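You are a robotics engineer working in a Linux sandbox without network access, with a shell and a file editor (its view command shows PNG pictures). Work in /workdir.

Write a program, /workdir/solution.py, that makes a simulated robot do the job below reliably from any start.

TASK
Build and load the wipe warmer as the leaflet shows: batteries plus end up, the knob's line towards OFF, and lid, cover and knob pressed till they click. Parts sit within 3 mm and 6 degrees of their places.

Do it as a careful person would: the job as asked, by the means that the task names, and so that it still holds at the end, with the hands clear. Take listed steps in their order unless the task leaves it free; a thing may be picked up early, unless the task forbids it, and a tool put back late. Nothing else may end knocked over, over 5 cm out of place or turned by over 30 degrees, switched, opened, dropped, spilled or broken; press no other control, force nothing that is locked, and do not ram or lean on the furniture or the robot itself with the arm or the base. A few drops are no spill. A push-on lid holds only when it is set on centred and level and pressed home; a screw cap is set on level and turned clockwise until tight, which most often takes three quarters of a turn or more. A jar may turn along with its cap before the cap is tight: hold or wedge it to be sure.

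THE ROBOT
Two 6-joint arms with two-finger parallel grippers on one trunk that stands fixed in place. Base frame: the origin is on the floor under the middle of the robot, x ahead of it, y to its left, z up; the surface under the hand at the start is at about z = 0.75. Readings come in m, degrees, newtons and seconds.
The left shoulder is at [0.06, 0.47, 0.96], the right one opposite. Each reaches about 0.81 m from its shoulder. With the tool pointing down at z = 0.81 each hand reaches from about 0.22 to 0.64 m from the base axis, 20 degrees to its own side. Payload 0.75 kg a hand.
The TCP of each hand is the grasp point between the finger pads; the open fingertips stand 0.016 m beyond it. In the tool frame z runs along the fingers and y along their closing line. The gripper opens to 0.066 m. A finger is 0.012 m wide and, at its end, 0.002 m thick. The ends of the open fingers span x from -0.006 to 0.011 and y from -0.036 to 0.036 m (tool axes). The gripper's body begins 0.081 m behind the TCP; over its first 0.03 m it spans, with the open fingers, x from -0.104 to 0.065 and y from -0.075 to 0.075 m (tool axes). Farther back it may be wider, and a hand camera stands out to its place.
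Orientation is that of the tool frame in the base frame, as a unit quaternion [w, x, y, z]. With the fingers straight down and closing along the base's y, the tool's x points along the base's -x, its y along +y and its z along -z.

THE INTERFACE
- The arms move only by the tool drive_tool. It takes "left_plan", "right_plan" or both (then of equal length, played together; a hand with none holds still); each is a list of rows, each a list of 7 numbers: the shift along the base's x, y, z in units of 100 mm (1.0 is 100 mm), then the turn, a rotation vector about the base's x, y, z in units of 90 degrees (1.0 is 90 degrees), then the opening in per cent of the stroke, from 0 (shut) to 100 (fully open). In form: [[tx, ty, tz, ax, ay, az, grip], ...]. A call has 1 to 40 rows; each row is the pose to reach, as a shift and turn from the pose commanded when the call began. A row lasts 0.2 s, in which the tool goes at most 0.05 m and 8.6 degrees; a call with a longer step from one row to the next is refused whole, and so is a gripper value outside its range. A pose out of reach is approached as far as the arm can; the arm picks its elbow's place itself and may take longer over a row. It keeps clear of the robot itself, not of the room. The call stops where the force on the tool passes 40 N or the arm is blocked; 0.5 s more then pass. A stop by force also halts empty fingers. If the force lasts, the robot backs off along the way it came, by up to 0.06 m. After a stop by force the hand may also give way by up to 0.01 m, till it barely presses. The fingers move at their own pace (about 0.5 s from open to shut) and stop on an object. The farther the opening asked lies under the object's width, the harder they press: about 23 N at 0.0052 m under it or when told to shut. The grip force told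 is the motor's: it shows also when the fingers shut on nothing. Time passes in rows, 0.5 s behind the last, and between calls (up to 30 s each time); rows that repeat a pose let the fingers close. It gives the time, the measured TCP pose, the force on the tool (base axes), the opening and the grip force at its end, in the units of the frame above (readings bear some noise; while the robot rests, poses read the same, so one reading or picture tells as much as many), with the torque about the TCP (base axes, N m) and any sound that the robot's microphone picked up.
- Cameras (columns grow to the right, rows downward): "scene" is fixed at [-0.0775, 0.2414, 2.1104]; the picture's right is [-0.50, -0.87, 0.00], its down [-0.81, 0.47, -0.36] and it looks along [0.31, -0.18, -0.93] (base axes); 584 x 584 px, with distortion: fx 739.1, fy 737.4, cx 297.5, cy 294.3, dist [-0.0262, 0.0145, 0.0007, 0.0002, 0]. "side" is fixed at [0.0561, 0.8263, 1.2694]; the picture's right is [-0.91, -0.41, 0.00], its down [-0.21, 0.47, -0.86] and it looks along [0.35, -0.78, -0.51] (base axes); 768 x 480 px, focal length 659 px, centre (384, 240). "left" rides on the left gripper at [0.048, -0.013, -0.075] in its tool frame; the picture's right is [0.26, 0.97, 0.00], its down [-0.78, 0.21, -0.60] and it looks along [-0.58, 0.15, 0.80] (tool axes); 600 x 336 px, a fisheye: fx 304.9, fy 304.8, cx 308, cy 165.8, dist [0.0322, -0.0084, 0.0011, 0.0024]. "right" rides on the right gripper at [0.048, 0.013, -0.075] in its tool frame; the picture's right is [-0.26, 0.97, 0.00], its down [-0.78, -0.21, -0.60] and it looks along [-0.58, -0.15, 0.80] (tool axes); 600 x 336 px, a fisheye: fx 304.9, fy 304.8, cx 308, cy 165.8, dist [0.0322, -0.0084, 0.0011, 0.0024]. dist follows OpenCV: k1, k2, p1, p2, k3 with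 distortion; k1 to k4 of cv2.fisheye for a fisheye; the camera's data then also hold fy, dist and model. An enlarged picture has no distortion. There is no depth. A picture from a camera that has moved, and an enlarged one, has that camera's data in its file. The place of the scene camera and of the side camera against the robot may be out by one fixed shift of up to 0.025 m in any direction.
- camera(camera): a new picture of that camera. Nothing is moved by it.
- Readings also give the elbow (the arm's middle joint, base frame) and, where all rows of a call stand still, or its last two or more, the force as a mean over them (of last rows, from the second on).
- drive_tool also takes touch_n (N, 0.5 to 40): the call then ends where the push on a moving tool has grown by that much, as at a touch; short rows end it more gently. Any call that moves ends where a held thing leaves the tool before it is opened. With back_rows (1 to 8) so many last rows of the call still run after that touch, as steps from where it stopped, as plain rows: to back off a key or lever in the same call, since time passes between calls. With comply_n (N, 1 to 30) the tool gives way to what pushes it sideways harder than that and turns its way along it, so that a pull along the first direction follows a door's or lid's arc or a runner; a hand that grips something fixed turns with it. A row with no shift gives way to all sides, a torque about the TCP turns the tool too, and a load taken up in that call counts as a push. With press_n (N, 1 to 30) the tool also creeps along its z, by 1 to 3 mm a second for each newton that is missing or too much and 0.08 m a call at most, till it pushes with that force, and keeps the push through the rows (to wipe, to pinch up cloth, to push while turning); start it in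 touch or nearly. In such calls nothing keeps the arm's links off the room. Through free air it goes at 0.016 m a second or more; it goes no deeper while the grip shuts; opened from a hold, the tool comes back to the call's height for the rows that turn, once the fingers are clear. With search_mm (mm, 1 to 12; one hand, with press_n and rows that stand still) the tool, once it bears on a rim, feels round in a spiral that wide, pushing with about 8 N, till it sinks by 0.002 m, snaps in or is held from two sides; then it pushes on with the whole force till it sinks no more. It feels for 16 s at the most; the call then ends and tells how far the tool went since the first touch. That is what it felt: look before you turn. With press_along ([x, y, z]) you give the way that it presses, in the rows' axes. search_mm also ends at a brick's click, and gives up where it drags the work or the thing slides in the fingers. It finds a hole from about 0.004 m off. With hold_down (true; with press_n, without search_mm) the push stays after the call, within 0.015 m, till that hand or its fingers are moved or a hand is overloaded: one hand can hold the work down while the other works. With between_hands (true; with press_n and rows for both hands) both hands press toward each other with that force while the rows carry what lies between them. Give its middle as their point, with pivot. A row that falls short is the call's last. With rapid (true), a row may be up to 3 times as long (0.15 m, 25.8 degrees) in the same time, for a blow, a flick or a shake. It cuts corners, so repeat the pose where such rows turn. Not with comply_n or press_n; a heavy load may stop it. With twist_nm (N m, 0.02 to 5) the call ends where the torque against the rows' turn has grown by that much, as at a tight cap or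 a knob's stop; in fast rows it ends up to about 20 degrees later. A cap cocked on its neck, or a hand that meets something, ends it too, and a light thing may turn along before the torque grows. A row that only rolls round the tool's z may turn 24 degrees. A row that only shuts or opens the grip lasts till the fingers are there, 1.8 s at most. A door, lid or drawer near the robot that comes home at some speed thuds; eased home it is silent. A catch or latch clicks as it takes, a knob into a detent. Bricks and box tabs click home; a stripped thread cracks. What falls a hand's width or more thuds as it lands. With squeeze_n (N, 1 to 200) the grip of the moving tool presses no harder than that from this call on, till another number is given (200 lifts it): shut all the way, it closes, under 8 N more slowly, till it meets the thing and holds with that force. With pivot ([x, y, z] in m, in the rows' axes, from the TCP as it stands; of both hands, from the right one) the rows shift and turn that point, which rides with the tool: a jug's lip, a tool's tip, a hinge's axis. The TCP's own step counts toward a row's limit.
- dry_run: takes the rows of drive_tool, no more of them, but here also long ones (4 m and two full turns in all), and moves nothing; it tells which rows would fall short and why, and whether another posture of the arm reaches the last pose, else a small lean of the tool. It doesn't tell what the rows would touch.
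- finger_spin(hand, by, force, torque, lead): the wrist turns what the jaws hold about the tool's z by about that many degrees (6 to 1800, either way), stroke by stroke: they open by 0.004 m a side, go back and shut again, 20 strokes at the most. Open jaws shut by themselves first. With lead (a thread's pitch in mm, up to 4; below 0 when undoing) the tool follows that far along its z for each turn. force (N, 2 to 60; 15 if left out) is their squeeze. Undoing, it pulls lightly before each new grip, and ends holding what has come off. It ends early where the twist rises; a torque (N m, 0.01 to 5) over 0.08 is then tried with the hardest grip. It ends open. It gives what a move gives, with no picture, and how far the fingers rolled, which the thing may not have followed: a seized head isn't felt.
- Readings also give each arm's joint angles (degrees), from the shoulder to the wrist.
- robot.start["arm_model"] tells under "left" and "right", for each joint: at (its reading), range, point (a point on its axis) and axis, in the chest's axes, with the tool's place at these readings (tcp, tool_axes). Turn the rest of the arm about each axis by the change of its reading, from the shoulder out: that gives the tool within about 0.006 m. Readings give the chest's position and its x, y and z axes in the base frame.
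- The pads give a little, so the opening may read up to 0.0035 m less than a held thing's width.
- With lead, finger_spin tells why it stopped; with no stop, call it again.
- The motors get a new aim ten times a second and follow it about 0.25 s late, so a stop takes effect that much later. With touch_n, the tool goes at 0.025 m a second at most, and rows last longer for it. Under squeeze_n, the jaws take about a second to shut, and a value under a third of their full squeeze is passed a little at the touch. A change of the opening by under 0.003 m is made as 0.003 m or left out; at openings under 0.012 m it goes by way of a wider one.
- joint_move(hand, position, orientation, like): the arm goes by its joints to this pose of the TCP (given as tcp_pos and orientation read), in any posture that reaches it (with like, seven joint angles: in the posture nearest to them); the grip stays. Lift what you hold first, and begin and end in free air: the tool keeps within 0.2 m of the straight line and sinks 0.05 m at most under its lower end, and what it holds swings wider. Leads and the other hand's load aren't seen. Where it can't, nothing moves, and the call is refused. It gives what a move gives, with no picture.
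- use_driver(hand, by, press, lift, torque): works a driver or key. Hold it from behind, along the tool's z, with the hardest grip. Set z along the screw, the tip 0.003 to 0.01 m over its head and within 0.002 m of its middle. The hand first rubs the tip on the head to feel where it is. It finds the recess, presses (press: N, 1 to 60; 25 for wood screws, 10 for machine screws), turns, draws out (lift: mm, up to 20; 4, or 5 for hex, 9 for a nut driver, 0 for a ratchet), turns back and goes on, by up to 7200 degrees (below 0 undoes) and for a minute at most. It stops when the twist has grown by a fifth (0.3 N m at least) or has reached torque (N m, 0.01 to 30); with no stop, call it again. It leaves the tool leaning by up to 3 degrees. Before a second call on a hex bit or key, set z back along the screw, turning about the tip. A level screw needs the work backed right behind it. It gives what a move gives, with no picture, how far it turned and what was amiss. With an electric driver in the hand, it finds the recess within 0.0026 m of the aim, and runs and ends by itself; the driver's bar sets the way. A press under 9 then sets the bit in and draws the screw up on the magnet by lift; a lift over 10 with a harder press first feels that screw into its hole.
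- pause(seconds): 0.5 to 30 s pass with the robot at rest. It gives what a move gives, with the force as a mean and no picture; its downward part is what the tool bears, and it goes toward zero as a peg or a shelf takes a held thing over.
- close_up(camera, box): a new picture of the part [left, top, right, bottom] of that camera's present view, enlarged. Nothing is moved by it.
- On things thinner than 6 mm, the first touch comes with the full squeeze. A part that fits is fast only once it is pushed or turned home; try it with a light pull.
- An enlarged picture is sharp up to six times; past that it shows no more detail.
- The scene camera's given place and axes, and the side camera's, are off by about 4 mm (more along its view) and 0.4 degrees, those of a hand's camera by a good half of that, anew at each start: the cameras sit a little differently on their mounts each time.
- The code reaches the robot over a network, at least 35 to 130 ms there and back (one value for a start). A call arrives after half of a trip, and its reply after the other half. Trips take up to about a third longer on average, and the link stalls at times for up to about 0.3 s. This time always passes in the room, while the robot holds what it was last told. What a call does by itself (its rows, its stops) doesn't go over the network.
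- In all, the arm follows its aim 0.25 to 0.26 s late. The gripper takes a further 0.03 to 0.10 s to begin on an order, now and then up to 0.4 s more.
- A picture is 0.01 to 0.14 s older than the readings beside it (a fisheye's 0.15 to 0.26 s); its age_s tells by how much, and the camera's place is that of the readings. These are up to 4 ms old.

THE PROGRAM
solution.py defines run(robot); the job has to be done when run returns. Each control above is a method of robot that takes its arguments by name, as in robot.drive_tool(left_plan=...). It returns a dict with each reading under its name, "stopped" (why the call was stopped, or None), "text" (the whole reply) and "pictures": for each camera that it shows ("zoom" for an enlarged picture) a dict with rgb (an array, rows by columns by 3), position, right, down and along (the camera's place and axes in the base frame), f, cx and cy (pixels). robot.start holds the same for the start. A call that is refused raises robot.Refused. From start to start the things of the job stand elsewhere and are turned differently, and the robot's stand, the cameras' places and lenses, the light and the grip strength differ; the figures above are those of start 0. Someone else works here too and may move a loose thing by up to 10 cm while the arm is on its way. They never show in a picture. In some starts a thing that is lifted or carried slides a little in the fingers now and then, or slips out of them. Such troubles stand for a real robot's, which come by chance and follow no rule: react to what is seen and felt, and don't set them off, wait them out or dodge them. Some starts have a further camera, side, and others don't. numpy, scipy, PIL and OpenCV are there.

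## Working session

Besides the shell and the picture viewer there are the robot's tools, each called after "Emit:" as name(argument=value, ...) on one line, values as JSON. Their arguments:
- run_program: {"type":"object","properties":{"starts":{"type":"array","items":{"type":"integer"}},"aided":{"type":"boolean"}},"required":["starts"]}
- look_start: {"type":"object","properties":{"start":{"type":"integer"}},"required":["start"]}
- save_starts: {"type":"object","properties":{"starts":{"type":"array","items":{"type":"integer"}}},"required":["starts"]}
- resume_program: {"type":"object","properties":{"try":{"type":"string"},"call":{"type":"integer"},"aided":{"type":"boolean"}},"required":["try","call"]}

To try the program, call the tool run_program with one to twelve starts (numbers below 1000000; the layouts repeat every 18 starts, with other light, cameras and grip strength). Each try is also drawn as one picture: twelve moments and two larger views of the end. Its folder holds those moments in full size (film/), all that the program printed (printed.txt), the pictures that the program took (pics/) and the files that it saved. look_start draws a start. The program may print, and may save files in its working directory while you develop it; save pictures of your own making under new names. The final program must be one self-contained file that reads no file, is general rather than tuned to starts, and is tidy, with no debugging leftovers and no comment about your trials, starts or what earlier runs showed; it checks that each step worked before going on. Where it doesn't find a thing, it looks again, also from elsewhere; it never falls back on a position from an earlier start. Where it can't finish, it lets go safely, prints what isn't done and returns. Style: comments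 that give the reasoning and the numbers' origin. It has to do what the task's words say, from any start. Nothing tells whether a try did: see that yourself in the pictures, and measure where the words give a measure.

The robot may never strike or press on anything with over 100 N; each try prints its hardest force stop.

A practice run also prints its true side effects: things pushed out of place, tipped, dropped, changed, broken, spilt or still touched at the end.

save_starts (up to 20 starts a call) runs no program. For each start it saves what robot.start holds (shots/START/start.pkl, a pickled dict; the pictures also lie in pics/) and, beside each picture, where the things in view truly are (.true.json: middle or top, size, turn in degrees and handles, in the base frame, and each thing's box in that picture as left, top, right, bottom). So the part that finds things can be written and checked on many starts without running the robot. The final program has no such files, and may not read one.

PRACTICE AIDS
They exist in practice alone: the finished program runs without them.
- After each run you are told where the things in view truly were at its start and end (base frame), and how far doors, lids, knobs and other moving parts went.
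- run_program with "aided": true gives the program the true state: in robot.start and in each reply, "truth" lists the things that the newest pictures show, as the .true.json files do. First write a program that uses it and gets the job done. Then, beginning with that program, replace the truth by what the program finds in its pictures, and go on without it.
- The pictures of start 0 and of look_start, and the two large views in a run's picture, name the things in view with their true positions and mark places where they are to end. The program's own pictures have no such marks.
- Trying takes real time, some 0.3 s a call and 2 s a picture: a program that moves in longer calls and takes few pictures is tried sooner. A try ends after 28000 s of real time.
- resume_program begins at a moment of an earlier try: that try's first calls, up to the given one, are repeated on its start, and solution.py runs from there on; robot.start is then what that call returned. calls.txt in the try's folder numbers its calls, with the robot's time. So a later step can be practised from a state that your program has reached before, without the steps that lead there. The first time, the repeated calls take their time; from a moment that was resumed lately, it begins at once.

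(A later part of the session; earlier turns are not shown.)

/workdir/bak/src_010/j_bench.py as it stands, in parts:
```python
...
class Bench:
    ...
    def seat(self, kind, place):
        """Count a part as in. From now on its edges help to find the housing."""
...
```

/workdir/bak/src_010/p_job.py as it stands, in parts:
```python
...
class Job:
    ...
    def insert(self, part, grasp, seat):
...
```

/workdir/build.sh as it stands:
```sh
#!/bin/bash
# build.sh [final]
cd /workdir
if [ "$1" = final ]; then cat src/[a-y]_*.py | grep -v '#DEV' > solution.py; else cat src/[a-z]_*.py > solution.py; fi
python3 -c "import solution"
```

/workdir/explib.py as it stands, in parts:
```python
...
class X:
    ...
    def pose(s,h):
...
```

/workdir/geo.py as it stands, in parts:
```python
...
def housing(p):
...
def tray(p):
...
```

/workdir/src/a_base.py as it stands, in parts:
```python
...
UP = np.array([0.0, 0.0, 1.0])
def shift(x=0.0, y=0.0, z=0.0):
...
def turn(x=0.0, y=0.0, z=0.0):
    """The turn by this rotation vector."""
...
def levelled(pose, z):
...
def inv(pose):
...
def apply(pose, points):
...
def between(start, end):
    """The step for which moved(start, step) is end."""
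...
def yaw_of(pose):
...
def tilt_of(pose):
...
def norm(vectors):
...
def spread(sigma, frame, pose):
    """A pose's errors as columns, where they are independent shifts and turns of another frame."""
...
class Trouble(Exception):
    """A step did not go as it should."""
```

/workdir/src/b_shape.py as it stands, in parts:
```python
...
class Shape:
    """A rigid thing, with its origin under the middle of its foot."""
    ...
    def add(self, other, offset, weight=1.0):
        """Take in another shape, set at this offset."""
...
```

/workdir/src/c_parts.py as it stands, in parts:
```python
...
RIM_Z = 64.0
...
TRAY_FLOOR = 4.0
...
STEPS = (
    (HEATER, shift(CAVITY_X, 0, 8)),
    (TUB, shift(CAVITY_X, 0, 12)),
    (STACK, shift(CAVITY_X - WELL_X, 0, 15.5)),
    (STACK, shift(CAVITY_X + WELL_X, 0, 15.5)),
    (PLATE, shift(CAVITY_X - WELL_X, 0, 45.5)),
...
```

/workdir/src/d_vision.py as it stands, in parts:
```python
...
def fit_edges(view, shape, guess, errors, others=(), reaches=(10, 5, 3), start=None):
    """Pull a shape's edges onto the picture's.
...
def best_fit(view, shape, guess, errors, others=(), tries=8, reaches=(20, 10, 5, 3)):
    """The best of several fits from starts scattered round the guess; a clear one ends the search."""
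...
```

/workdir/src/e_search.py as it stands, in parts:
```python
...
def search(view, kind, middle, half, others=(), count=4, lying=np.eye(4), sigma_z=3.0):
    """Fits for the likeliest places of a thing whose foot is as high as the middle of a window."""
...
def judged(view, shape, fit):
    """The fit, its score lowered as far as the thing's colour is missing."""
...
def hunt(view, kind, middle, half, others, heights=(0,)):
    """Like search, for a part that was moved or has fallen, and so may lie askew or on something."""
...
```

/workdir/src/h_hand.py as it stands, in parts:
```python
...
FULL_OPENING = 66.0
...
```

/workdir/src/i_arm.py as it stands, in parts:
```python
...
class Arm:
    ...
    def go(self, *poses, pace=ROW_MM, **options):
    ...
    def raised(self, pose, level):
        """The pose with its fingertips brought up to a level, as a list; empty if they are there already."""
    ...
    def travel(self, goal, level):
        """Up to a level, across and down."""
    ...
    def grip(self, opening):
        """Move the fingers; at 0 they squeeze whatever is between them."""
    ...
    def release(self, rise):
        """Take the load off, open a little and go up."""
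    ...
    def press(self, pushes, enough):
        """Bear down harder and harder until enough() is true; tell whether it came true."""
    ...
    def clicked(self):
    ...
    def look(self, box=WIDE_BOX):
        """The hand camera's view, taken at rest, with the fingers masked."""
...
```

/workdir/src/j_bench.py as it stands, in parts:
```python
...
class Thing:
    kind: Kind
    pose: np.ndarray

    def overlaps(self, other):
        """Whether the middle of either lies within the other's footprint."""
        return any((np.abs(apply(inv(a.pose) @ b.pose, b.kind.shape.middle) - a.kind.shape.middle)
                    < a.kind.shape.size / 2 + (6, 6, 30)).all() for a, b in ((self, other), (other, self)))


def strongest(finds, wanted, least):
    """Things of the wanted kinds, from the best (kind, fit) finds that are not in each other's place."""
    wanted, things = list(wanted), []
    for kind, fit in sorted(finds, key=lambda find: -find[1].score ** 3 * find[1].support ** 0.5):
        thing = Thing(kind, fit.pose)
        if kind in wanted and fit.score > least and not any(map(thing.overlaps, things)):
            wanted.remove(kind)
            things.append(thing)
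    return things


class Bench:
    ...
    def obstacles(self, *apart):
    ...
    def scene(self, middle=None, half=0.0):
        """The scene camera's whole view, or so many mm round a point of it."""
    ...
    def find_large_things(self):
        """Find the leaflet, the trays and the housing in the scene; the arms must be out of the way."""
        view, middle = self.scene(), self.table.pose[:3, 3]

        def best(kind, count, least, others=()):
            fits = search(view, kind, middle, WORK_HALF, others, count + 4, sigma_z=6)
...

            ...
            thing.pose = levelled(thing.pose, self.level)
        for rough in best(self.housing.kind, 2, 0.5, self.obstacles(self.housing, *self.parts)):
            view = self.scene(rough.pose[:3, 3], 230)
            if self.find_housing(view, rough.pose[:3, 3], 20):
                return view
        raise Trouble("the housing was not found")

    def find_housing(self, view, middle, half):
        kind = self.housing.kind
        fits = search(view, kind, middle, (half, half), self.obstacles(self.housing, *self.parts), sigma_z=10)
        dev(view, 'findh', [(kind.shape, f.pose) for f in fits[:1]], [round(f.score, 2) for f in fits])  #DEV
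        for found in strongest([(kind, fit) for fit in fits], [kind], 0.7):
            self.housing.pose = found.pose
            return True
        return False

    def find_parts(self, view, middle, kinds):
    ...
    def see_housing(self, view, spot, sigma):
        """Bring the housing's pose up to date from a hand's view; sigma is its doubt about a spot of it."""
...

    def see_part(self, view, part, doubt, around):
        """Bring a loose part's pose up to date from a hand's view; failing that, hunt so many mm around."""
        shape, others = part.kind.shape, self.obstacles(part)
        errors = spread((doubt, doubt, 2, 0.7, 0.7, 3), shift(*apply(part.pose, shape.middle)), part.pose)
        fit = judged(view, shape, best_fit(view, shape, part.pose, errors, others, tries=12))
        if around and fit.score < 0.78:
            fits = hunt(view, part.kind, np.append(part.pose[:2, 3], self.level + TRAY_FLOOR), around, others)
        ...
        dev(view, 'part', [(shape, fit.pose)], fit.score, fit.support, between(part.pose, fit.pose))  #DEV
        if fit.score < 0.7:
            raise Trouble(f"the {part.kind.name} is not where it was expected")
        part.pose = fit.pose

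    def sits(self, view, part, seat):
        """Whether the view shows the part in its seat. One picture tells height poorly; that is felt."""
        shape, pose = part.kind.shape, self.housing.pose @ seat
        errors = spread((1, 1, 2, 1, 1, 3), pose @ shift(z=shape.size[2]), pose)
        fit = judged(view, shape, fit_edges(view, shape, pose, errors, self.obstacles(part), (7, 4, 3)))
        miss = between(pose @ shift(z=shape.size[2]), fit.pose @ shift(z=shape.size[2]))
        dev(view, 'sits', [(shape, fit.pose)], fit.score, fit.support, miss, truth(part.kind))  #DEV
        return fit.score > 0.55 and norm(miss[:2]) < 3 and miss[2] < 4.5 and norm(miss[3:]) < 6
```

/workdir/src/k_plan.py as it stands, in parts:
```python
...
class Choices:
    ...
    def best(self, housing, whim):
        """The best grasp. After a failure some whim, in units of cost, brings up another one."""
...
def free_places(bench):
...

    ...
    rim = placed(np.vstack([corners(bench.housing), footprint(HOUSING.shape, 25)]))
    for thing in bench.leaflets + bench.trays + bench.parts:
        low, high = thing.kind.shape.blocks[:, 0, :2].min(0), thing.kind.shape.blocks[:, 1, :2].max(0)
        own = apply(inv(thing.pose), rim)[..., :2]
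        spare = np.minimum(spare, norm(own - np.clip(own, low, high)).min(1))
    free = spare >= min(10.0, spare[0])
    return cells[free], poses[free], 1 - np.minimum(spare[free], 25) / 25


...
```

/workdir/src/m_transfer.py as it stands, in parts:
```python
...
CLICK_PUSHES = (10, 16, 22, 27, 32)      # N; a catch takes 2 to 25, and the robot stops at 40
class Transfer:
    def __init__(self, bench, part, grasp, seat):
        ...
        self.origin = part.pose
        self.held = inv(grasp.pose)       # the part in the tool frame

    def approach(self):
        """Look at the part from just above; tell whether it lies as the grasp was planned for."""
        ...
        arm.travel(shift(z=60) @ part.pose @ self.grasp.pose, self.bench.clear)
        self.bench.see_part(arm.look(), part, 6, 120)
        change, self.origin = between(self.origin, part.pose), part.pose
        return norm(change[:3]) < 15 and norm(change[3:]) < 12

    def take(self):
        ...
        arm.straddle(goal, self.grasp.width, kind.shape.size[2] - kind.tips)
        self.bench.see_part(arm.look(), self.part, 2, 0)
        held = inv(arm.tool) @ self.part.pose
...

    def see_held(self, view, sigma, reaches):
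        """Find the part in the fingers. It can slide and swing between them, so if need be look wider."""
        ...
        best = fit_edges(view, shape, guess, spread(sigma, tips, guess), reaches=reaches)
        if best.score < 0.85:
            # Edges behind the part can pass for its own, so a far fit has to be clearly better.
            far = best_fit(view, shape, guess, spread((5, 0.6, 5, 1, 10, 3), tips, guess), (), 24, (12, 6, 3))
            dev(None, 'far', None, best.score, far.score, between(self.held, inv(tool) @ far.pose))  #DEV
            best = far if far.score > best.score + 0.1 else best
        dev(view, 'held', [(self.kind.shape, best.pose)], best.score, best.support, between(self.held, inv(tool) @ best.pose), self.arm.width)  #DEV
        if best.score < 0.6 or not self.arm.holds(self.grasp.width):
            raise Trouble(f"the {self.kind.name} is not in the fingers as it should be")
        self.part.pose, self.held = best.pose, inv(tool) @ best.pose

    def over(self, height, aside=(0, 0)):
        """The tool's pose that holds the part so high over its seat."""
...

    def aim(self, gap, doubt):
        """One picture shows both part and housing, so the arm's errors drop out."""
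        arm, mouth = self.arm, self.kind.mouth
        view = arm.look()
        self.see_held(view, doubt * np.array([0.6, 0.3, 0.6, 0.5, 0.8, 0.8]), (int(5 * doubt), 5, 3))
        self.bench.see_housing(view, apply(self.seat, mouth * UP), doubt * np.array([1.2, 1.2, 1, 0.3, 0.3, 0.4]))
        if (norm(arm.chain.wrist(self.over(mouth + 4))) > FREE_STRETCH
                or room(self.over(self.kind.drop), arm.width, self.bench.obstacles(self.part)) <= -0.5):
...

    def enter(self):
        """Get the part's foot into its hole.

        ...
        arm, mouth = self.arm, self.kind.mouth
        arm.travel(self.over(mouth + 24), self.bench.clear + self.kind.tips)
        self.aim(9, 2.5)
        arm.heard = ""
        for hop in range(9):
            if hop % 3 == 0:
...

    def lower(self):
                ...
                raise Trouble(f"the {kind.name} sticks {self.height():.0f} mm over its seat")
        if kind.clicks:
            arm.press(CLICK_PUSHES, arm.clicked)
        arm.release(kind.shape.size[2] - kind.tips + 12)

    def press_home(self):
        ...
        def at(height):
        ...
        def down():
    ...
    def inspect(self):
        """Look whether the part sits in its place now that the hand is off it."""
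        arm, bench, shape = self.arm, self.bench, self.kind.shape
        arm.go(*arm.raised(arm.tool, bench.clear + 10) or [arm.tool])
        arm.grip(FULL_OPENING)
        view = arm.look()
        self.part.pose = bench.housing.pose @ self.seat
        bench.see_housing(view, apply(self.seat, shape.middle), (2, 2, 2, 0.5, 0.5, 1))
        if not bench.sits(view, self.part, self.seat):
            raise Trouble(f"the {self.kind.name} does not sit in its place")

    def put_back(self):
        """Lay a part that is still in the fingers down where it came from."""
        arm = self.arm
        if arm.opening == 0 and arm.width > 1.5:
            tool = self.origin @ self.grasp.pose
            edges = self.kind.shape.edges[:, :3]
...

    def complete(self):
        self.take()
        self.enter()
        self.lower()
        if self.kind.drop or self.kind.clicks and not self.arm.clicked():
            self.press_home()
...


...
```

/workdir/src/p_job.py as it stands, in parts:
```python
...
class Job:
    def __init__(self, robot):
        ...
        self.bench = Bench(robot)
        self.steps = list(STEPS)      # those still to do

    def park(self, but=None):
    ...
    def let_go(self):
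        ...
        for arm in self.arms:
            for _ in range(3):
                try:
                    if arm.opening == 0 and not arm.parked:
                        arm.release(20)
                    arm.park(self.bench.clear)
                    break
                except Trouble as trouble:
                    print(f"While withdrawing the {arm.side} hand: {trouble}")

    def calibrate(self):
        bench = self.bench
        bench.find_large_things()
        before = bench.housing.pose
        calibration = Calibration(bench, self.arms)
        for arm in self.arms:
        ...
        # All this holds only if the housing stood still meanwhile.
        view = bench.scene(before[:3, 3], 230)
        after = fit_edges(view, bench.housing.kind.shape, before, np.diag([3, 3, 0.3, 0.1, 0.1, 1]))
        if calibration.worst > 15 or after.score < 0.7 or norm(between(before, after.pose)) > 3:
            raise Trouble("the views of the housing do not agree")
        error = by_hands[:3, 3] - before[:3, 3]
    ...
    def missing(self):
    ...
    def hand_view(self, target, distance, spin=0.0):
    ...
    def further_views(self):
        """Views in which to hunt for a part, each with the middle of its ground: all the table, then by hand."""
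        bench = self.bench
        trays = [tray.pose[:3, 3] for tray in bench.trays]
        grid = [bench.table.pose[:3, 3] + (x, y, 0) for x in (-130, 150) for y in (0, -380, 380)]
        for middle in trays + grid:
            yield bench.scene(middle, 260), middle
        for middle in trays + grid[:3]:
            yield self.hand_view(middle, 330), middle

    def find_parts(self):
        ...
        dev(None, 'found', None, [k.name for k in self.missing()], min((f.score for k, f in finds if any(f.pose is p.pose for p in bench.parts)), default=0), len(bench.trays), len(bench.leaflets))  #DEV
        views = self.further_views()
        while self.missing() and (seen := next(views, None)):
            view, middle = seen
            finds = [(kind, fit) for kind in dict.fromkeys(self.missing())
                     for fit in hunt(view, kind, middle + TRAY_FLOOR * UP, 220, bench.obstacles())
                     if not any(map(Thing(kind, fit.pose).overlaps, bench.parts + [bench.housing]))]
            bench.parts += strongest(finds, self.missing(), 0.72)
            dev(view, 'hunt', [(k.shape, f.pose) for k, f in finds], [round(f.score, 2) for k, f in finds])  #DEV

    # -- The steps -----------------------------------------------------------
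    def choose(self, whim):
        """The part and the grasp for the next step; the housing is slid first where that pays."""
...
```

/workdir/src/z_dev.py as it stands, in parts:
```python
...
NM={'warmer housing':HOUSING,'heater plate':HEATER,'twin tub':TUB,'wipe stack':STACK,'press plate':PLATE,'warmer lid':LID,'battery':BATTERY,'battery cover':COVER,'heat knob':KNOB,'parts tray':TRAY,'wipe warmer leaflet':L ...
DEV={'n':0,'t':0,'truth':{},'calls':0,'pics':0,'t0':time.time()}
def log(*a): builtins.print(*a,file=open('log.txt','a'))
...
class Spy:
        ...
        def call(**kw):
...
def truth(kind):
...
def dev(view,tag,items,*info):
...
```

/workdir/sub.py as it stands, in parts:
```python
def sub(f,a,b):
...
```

View /workdir/tmp/a.png

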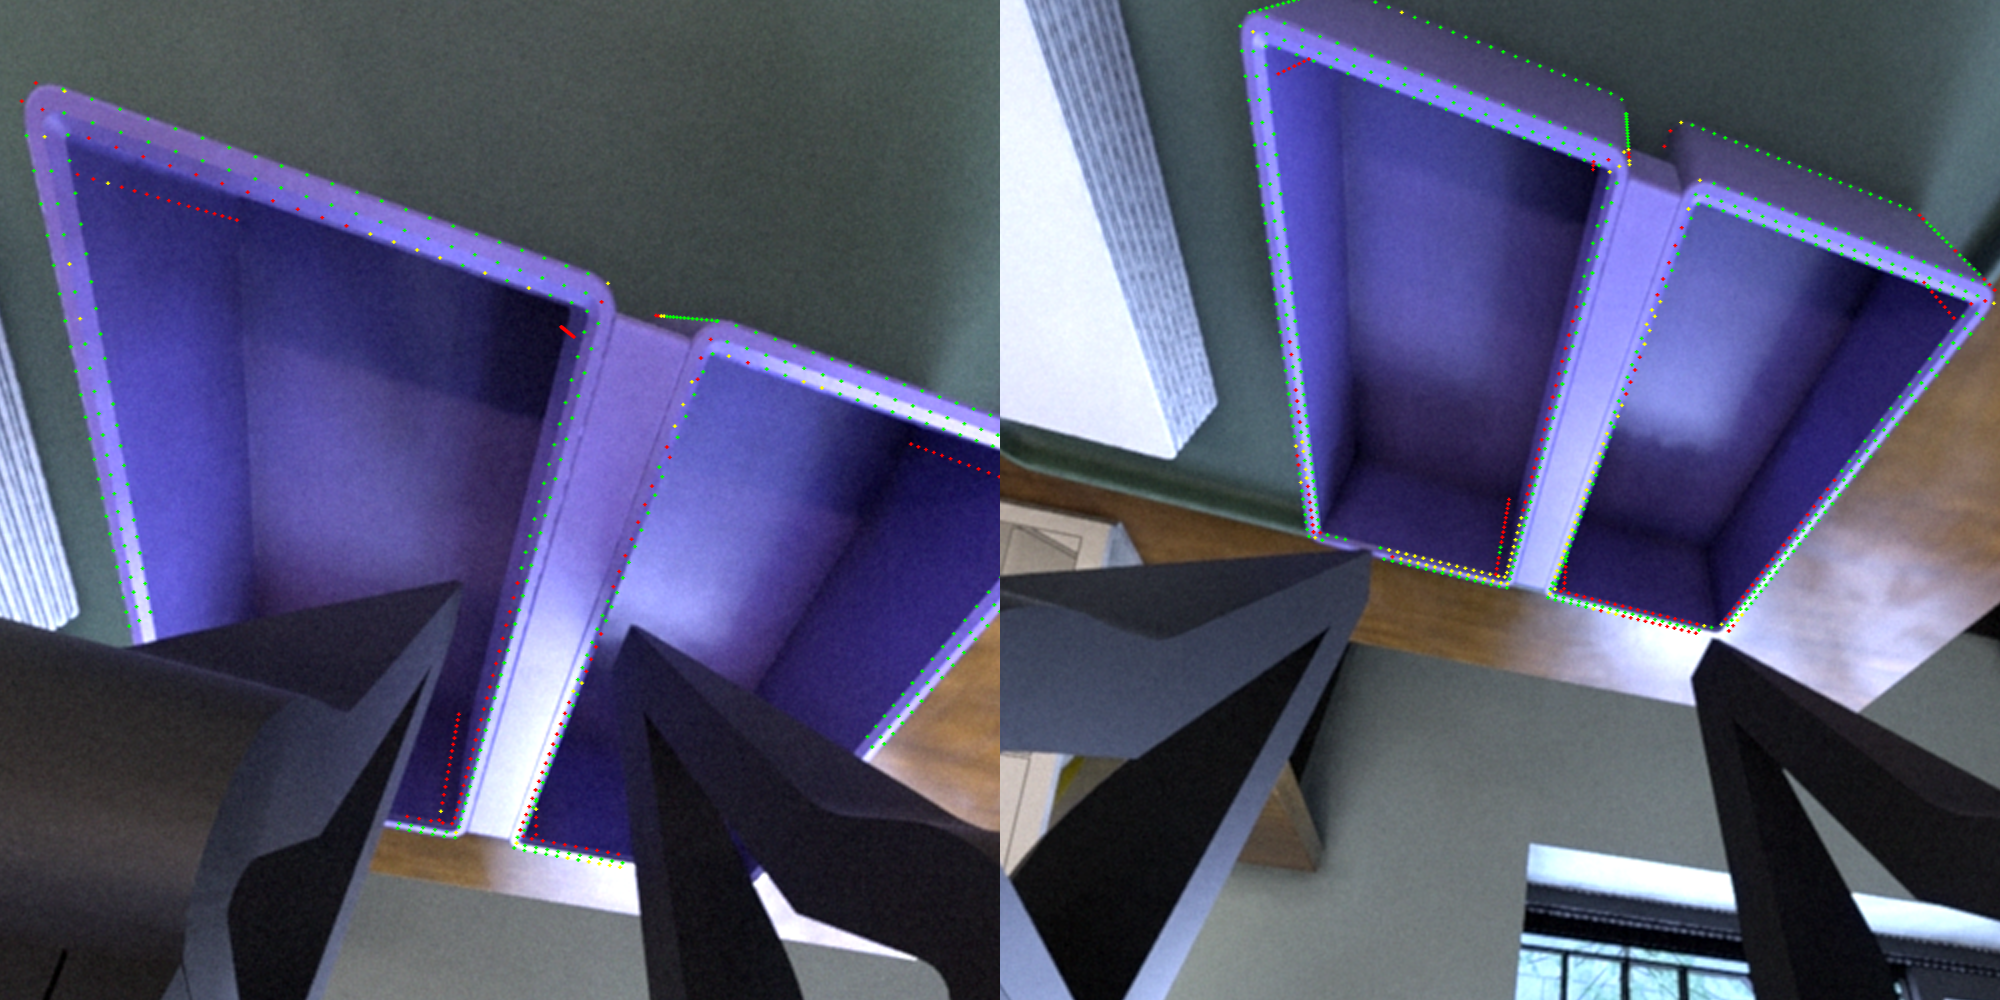

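```bash
cd /workdir
python3 - <<'E'
from sub import sub
# corner posts only within their own quadrant
sub('b_', '''        centres = {(at[0] + i * (sx / 2 - radius), at[1] + j * (sy / 2 - radius))
                   for i in (-1, 1) for j in (-1, 1)}
        self.posts += [(x, y, radius, z0, z1, weight) for x, y in sorted(centres)]
''', '''        for quadrant in np.array(list(product((-1, 1), repeat=2))):
            foot = np.append(at + quadrant * (sx / 2 - radius, sy / 2 - radius), z0)
            self.posts.append((foot, quadrant, radius, z1 - z0, weight))
''')
sub('b_', '''        dx, dy, dz = offset
        self.posts += [(x + dx, y + dy, radius, z0 + dz, z1 + dz, share * weight)
                       for x, y, radius, z0, z1, share in other.posts]
''', '''        self.posts += [(foot + offset, *rest, share * weight) for foot, *rest, share in other.posts]
''')
sub('b_', '''        for x, y, radius, z0, z1, post_weight in self.posts:
            towards = eye[:2] - (x, y)
            half = np.arccos(min(1.0, radius / max(norm(towards), 1e-6)))
            heights = np.arange(z0 + self.step / 2, z1, self.step)
            for angle in np.arctan2(towards[1], towards[0]) + np.array([-half, half]):
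                post = np.outer(heights, UP) + (x + radius * np.cos(angle), y + radius * np.sin(angle), 0)
                parts.append((post, post, np.tile(UP, (len(post), 1)), np.full(len(post), post_weight)))
''', '''        for foot, quadrant, radius, height, post_weight in self.posts:
            towards = (eye - foot)[:2]
            half = np.arccos(min(1.0, radius / max(norm(towards), 1e-6)))
            for angle in np.arctan2(towards[1], towards[0]) + np.array([-half, half]):
                out = np.array([np.cos(angle), np.sin(angle), 0])
                if (out[:2] * quadrant >= 0).all():
                    post = foot + radius * out + np.outer(np.arange(self.step / 2, height, self.step), UP)
                    parts.append((post, post, np.tile(UP, (len(post), 1)), np.full(len(post), post_weight)))
''')
sub('b_', '''        self.colour, self.spots = None, np.zeros((0, 3))
''', '''        self.colour, self.spots = None, np.zeros((0, 3))
        self.pointer = None       # the shape of a line that alone tells how the thing is turned
''')
sub('c_', '''    for x in (-1.5, 1.5):                     # the white line points along the knob's -y
        shape.line((x, -1.7, 17.3), (x, -13.2, 17.3), weight=2)
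''', '''    shape.pointer = Shape(shape.size, step=0.5)
    for x in (-1.5, 1.5):                     # the white line points along the knob's -y
        shape.line((x, -1.7, 17.3), (x, -13.2, 17.3), weight=2)
        shape.pointer.line((x, -3, 17.3), (x, -12, 17.3), weight=8)
''')
sub('d_', '''        if best.score > 0.88:
            break
    return best
''', '''        if best.score > 0.88:
            break
    return best


def by_pointer(view, shape, pose):
    """The pose, turned to the direction of the shape's pointer. The line's place is left free, for
    an error of 0.3 mm in the middle of a knob would make 2 degrees of it."""
    if shape.pointer is None:
        return pose
    errors = spread((2, 0.05, 0.05, 0.02, 0.02, 40), pose @ shift(*shape.pointer.edges[:, :3].mean(0)), pose)
    line = fit_edges(view, shape.pointer, pose, errors, reaches=(4, 3, 3))
    return pose @ turn(z=yaw_of(inv(pose) @ line.pose)) if line.score > 0.7 else pose
''')
# deeper grips
sub('c_', 'tips=13, mouth=56', 'tips=9, mouth=56')
sub('c_', 'tips=31, mouth=52', 'tips=27, mouth=52')
sub('c_', 'tips=21, mouth=40, drop=30', 'tips=18.5, mouth=40, drop=32')
sub('c_', 'tips=8, mouth=10', 'tips=5.5, mouth=10')
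sub('c_', 'tips=18, mouth=6', 'tips=15, mouth=6')
sub('c_', 'tips=37, mouth=42, drop=9', 'tips=33, mouth=42, drop=13')
sub('c_', 'tips=10, mouth=6', 'tips=7, mouth=6')
sub('c_', 'tips=8, mouth=12', 'tips=6, mouth=12')
E
sed -n 1,5p src/sub.py 2>/dev/null; cat sub.py
```

```text
def sub(f,a,b):
    import glob
    f=glob.glob('/workdir/src/'+f+'*.py')[0]; s=open(f).read(); assert s.count(a)==1,(f,a,s.count(a)); open(f,'w').write(s.replace(a,b))
```

```bash
cd /workdir && python3 - <<'E'
from sub import sub
sub('j_', '''    kind: Kind
    pose: np.ndarray

''', '''    kind: Kind
    pose: np.ndarray
    astray: bool = False       # it had to be hunted for, so it may lie askew or on something

''')
sub('j_', '''    def see_part(self, view, part, doubt, around):
        """Bring a loose part's pose up to date from a hand's view; failing that, hunt so many mm around."""
        shape, others = part.kind.shape, self.obstacles(part)
        errors = spread((doubt, doubt, 2, 0.7, 0.7, 3), shift(*apply(part.pose, shape.middle)), part.pose)
        fit = judged(view, shape, best_fit(view, shape, part.pose, errors, others, tries=12))
''', '''    def see_part(self, view, part, sigma, around=0):
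        """Bring a loose part's pose up to date from a hand's view; failing that, hunt so many mm around.

        Where the part is expected its edges are proof enough; from so near, glare can take its colour.
        """
        shape, others = part.kind.shape, self.obstacles(part)
        errors = spread(sigma, shift(*apply(part.pose, shape.middle)), part.pose)
        fit = best_fit(view, shape, part.pose, errors, others, tries=20)
''')
sub('j_', '''        if fit.score < 0.7:
            raise Trouble(f"the {part.kind.name} is not where it was expected")
        part.pose = fit.pose
''', '''        if fit.score < 0.62:
            raise Trouble(f"the {part.kind.name} is not where it was expected")
        part.pose = by_pointer(view, shape, fit.pose)
''')
sub('j_', '''        miss = between(pose @ shift(z=shape.size[2]), fit.pose @ shift(z=shape.size[2]))
''', '''        miss = between(pose @ top, by_pointer(view, shape, fit.pose) @ top)
''')
sub('j_', '''        errors = spread((1, 1, 2, 1, 1, 3), pose @ shift(z=shape.size[2]), pose)
''', '''        top = shift(z=shape.size[2])
        errors = spread((1, 1, 2, 1, 1, 3), pose @ top, pose)
''')
sub('m_', '''        self.bench.see_part(arm.look(), part, 6, 120)
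''', '''        self.bench.see_part(arm.look(), part, (8, 8, 8, 5, 5, 4) if part.astray else (6, 6, 2, 0.7, 0.7, 3), 120)
''')
sub('m_', '''self.bench.see_part(arm.look(), self.part, 2, 0)''', '''self.bench.see_part(arm.look(), self.part, (2, 2, 2, 0.7, 0.7, 3))''')
sub('m_', '''        if best.score < 0.85:
            # Edges behind the part can pass for its own, so a far fit has to be clearly better.
            far = best_fit(view, shape, guess, spread((5, 0.6, 5, 1, 10, 3), tips, guess), (), 24, (12, 6, 3))
            dev(None, 'far', None, best.score, far.score, between(self.held, inv(tool) @ far.pose))  #DEV
            best = far if far.score > best.score + 0.1 else best
''', '''        # Mostly it slides straight down. Edges behind it can feign a swing, so that has to fit clearly better.
        for slip, margin in (((1, 0.6, 5, 0.7, 1, 1.5), 0.03), ((5, 0.6, 5, 1, 10, 4), 0.1)):
            if best.score < 0.9:
                far = best_fit(view, shape, guess, spread(slip, tips, guess), (), 16, (12, 6, 3))
                dev(None, 'far', None, best.score, far.score, between(self.held, inv(tool) @ far.pose))  #DEV
                best = far if far.score > best.score + margin else best
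''')
sub('m_', '''        self.part.pose, self.held = best.pose, inv(tool) @ best.pose
''', '''        self.part.pose = by_pointer(view, shape, best.pose)
        self.held = inv(tool) @ self.part.pose
''')
sub('m_', '''    def aim(self, gap, doubt):
        """One picture shows both part and housing, so the arm's errors drop out."""
        arm, mouth = self.arm, self.kind.mouth
        view = arm.look()
        self.see_held(view, doubt * np.array([0.6, 0.3, 0.6, 0.5, 0.8, 0.8]), (int(5 * doubt), 5, 3))
        self.bench.see_housing(view, apply(self.seat, mouth * UP), doubt * np.array([1.2, 1.2, 1, 0.3, 0.3, 0.4]))
''', '''    def see_both(self, doubt):
        """One picture shows both part and housing, so the arm's errors drop out."""
        view, yaw = self.arm.look(), 80 / self.kind.shape.size.max()
        self.see_held(view, doubt * np.array([0.6, 0.3, 0.6, 0.5, 0.8, yaw]), (int(5 * doubt), 5, 3))
        self.bench.see_housing(view, apply(self.seat, self.kind.mouth * UP),
                               doubt * np.array([1.2, 1.2, 1, 0.3, 0.3, 0.4]))

    def aim(self, gap, doubt):
        """Look, and bring the part to a gap over its hole."""
        arm, mouth = self.arm, self.kind.mouth
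        self.see_both(doubt)
''')
sub('m_', '''        if kind.clicks:
            arm.press(CLICK_PUSHES, arm.clicked)
        arm.release(kind.shape.size[2] - kind.tips + 12)
''', '''        if kind.clicks and not arm.clicked():
            self.trim()
            arm.press(CLICK_PUSHES, arm.clicked)
        arm.release(kind.shape.size[2] - kind.tips + 12)

    def trim(self):
        """A click is for good, so look once more before it; the fluted knob can roll in the fingers."""
        for _ in range(4):
            self.see_both(1.0)
            miss = between(self.bench.housing.pose @ self.seat, self.part.pose)
            dev(None, 'trim', None, miss, truth(self.kind))  #DEV
            if norm(miss[:2]) > 4:
                break
            if abs(miss[5]) < 2 or self.arm.clicked():
                return
            self.arm.go(self.over(1.5), self.over(-1), pace=3, free=False)
        raise Trouble(f"the {self.kind.name} does not stand true in its place")
''')
sub('m_', '''        """Look whether the part sits in its place now that the hand is off it."""
        arm, bench, shape = self.arm, self.bench, self.kind.shape
        arm.go(*arm.raised(arm.tool, bench.clear + 10) or [arm.tool])
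        arm.grip(FULL_OPENING)
        view = arm.look()
        self.part.pose = bench.housing.pose @ self.seat
        bench.see_housing(view, apply(self.seat, shape.middle), (2, 2, 2, 0.5, 0.5, 1))
        if not bench.sits(view, self.part, self.seat):
            raise Trouble(f"the {self.kind.name} does not sit in its place")
''', '''        """Look whether the part sits in its place now that the hand is off it; if in doubt, from higher up."""
        arm, bench = self.arm, self.bench
        for rise in (10, 45, 80):
            arm.go(*arm.raised(arm.tool, bench.clear + rise) or [arm.tool])
            arm.grip(FULL_OPENING)
            view = arm.look()
            self.part.pose = bench.housing.pose @ self.seat
            bench.see_housing(view, apply(self.seat, self.kind.shape.middle), (2, 2, 2, 0.5, 0.5, 1))
            if bench.sits(view, self.part, self.seat):
                return
        raise Trouble(f"the {self.kind.name} does not sit in its place")
''')
sub('m_', '''        arm.travel(self.over(mouth + 24), self.bench.clear + self.kind.tips)
''', '''        maybe_drop(self)  #DEV
        arm.travel(self.over(mouth + 24), self.bench.clear + self.kind.tips)
''')
E
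cat >> src/z_dev.py <<'E'
DROP=0.0
import os
RNG=np.random.default_rng(int(''.join(c for c in os.path.basename(os.getcwd()) if c.isdigit()) or 0)); DROPPED=set()
def maybe_drop(tr):
    key=tuple(tr.seat[:3,3])
    if key in DROPPED: return
    DROPPED.add(key)
    if RNG.random()<DROP: DEV['drop']=True
_send=Arm.send
def send(arm,aims):
    if not DEV.pop('drop',0): return _send(arm,aims)
    k=int(RNG.integers(0,min(37,len(aims)-1))); DEV['open']=(k,(arm.width+7)/.66)
    _send(arm,aims[:k+3]); arm.grip(0); log('DROPPED at row',k,'of',len(aims))
    raise Trouble('injected drop')
Arm.send=send
E
python3 - <<'E'
import sys; sys.path.insert(0,'/workdir')
from sub import sub
sub('z_','''        def call(**kw):
''','''        def call(**kw):
            if name=='drive_tool' and 'open' in DEV:
                k,o=DEV.pop('open')
                for row in list(kw.values())[0][k:]: row[6]=float(min(100,o))
''')
E
```

```text
(no output)
```

```bash
cd /workdir && python3 - <<'E'
from sub import sub
sub('j_', '''        for rough in best(self.housing.kind, 2, 0.5, self.obstacles(self.housing, *self.parts)):
            view = self.scene(rough.pose[:3, 3], 230)
            if self.find_housing(view, rough.pose[:3, 3], 20):
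                return view
        raise Trouble("the housing was not found")

    def find_housing(self, view, middle, half):
        kind = self.housing.kind
        fits = search(view, kind, middle, (half, half), self.obstacles(self.housing, *self.parts), sigma_z=10)
        dev(view, 'findh', [(kind.shape, f.pose) for f in fits[:1]], [round(f.score, 2) for f in fits])  #DEV
        for found in strongest([(kind, fit) for fit in fits], [kind], 0.7):
            self.housing.pose = found.pose
            return True
        return False
''', '''        kind, others = self.housing.kind, self.obstacles(self.housing, *self.parts)
        for rough in best(kind, 2, 0.5, others):
            place = rough.pose[:3, 3]
            near = self.scene(place, 230)
            fits = search(near, kind, place, (20, 20), others, sigma_z=10)
            dev(near, 'findh', [(kind.shape, f.pose) for f in fits[:1]], [round(f.score, 2) for f in fits])  #DEV
            for found in strongest([(kind, fit) for fit in fits], [kind], 0.7):
                self.housing.pose = found.pose
                return
        # A fallen part may cover many of its edges.
        if not self.housing_shows_at(self.housing.pose, 0.45):
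            raise Trouble("the housing was not found")

    def housing_shows_at(self, pose, least):
        view, shape = self.scene(pose[:3, 3], 230), self.housing.kind.shape
        fit = fit_edges(view, shape, pose, np.diag([3, 3, 0.3, 0.1, 0.1, 1]))
        dev(view, 'still', [(shape, fit.pose)], fit.score, between(pose, fit.pose))  #DEV
        return fit.score > least and norm(between(pose, fit.pose)) < 4
''')
sub('p_', '''        view = bench.scene(before[:3, 3], 230)
        after = fit_edges(view, bench.housing.kind.shape, before, np.diag([3, 3, 0.3, 0.1, 0.1, 1]))
        if calibration.worst > 15 or after.score < 0.7 or norm(between(before, after.pose)) > 3:
''', '''        if calibration.worst > 15 or not bench.housing_shows_at(before, 0.7):
''')
sub('p_', '''        """Views in which to hunt for a part, each with the middle of its ground: all the table, then by hand."""
        bench = self.bench
        trays = [tray.pose[:3, 3] for tray in bench.trays]
        grid = [bench.table.pose[:3, 3] + (x, y, 0) for x in (-130, 150) for y in (0, -380, 380)]
        for middle in trays + grid:
            yield bench.scene(middle, 260), middle
        for middle in trays + grid[:3]:
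            yield self.hand_view(middle, 330), middle
''', '''        """Views in which to hunt for a part, each with the middle of its ground and the heights to try."""
        bench = self.bench
        housing, trays = bench.housing.pose[:3, 3], [tray.pose[:3, 3] for tray in bench.trays]
        grid = [bench.table.pose[:3, 3] + (x, y, 0) for x in (-130, 150) for y in (0, -380, 380)]
        on_housing, on_table = (0, 20, 40, 60, 75), (TRAY_FLOOR, 20)
        yield self.hand_view(housing + RIM_Z * UP, 240), housing, on_housing
        for middle in trays:
            yield self.hand_view(middle, 300), middle, on_table
        for middle in grid:
            yield bench.scene(middle, 260), middle, (0,)
        yield bench.scene(housing, 230), housing, on_housing
''')
sub('p_', '''        views = self.further_views()
        while self.missing() and (seen := next(views, None)):
            view, middle = seen
            finds = [(kind, fit) for kind in dict.fromkeys(self.missing())
                     for fit in hunt(view, kind, middle + TRAY_FLOOR * UP, 220, bench.obstacles())
                     if not any(map(Thing(kind, fit.pose).overlaps, bench.parts + [bench.housing]))]
            bench.parts += strongest(finds, self.missing(), 0.72)
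            dev(view, 'hunt', [(k.shape, f.pose) for k, f in finds], [round(f.score, 2) for k, f in finds])  #DEV
''', '''        dev(None, 'loose', None, loose(self.steps[0][0]))  #DEV
        if self.missing():
            bench.parts += [replace(part, astray=True) for part in self.hunt_for(self.missing())]

    def hunt_for(self, wanted):
        """Take view after view, until the wanted parts show beyond doubt."""
        bench, finds = self.bench, []
        known = bench.parts + [Thing(kind, bench.housing.pose @ seat) for kind, seat in STEPS[:-len(self.steps)]]
        for view, middle, heights in self.further_views():
            mark = len(finds)  #DEV
            finds += [(kind, fit) for kind in dict.fromkeys(wanted)
                      for fit in hunt(view, kind, middle, 220, bench.obstacles(), heights)
                      if not any(map(Thing(kind, fit.pose).coincides, known))]
            top = sorted(finds[mark:], key=lambda f: -f[1].score)[:3]  #DEV
            dev(view, 'hunt', [(k.shape, f.pose) for k, f in top[:1]], [(round(f.score, 2), f.pose[:3, 3], round(tilt_of(f.pose))) for k, f in top])  #DEV
            save_case(view, wanted, middle, heights, bench, self.steps)  #DEV
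            if len(strongest(finds, wanted, 0.85)) == len(wanted):
                break
        return strongest(finds, wanted, 0.65)
''')
sub('j_', '''

def strongest(''', '''
    def coincides(self, other):
        return norm(self.pose[:3, 3] - other.pose[:3, 3]) < 12 and other.kind is self.kind


def strongest(''')
sub('p_', '''        for _ in range(3):
            transfer = Transfer(bench, *self.choose(max(0, attempt - 1)), seat)
            self.park(but=transfer.arm)
            if transfer.approach():
                break
        try:
            transfer.complete()
        except Trouble:
            transfer.put_back()
            raise
        bench.parts.remove(transfer.part)
        bench.housing.kind.shape.add(kind.shape, seat[:3, 3], 1.0 if kind.clicks else 0.4)
        self.steps.pop(0)
''', '''        if self.transfer and self.transfer.lodged():
            self.park(but=self.transfer.arm)
            self.transfer.come_back()
        else:
            for _ in range(3):
                self.transfer = Transfer(bench, *self.choose(max(0, attempt - 1)), seat)
                self.park(but=self.transfer.arm)
                if self.transfer.approach():
                    break
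            self.transfer.bring()
        self.transfer.finish()
        bench.parts = [part for part in bench.parts if part is not self.transfer.part]
        bench.housing.kind.shape.add(kind.shape, seat[:3, 3], 1.0 if kind.clicks else 0.4)
        self.steps, self.transfer = self.steps[1:], None
''')
sub('p_', '''        self.steps = list(STEPS)      # those still to do
''', '''        self.steps = STEPS            # those still to do
        self.transfer = None          # the latest attempt at the present step
''')
sub('m_', '''    def complete(self):
        self.take()
        self.enter()
        self.lower()
        if self.kind.drop''', '''    def bring(self):
        try:
            self.take()
            self.enter()
            self.lower()
        except Trouble:
            self.put_back()
            raise

    def lodged(self):
        """After a failure and a new survey: whether the part is in its hole and can't be taken out again."""
        for part in self.bench.parts:
            place = (inv(self.bench.housing.pose @ self.seat) @ part.pose)[:3, 3]
            if part.kind is self.kind and norm(place[:2]) < 6 and place[2] < 10 + self.kind.drop / 2:
                self.part = part
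                if self.kind.drop:
                    return True
        return self.kind.clicks and self.arm.clicked()

    def come_back(self):
        self.arm.opening = FULL_OPENING
        self.arm.travel(self.over(self.kind.mouth + 30), self.bench.clear)
        self.bench.see_housing(self.arm.look(), self.seat[:3, 3], (3, 3, 2, 0.5, 0.5, 1))

    def finish(self):
        if self.kind.drop''')
sub('m_', '''        self.aim(9, 2.5)
        arm.heard = ""
''', '''        self.aim(9, 2.5)
''')
sub('m_', '''        self.held = inv(grasp.pose)       # the part in the tool frame
''', '''        self.held = inv(grasp.pose)       # the part in the tool frame
        self.arm.heard = ""
''')
sub('m_', '''        if arm.opening == 0 and arm.width > 1.5:
''', '''        if arm.opening == 0 and arm.width > 1.5 and not arm.clicked():
''')
sub('k_', '''    for thing in bench.leaflets + bench.trays + bench.parts:
        low, high = thing.kind.shape.blocks[:, 0, :2].min(0), thing.kind.shape.blocks[:, 1, :2].max(0)
        own = apply(inv(thing.pose), rim)[..., :2]
        spare = np.minimum(spare, norm(own - np.clip(own, low, high)).min(1))
    free = spare >= min(10.0, spare[0])
    return''', '''    free = np.ones(len(cells), bool)
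    for thing in bench.leaflets + bench.trays + bench.parts:
        level = levelled(thing.pose, 0)
        extent = apply(inv(level) @ thing.pose, thing.kind.shape.edges[:, :3])[:, :2]
        own = apply(inv(level), rim)[..., :2]
        gap = norm(own - np.clip(own, extent.min(0), extent.max(0))).min(1)
        free[1:] &= gap[1:] >= np.clip(gap[0], 1, 10)
        spare = np.minimum(spare, gap)
    return''')
sub('z_','DROP=0.0','DROP=0.5')
E
cat >> src/z_dev.py <<'E'
def loose(kind):
    return [(np.array(t['centre'])*1e3,t['yaw'],t['tilt']) for t in DEV['truth'] if NM.get(t['name']) is kind]
def save_case(view,wanted,middle,heights,bench,steps):
    pickle.dump(dict(name='v%03d'%DEV['n'],wanted=[k.name for k in wanted],middle=middle,heights=heights,left=len(steps),housing=bench.housing.pose,table=bench.table.pose,
        things=[(t.kind.name,t.pose) for t in bench.leaflets+bench.trays+bench.parts],truth=DEV['truth']),open('cases.pkl','ab'))
E
./build.sh
```

```text
(no output)
```

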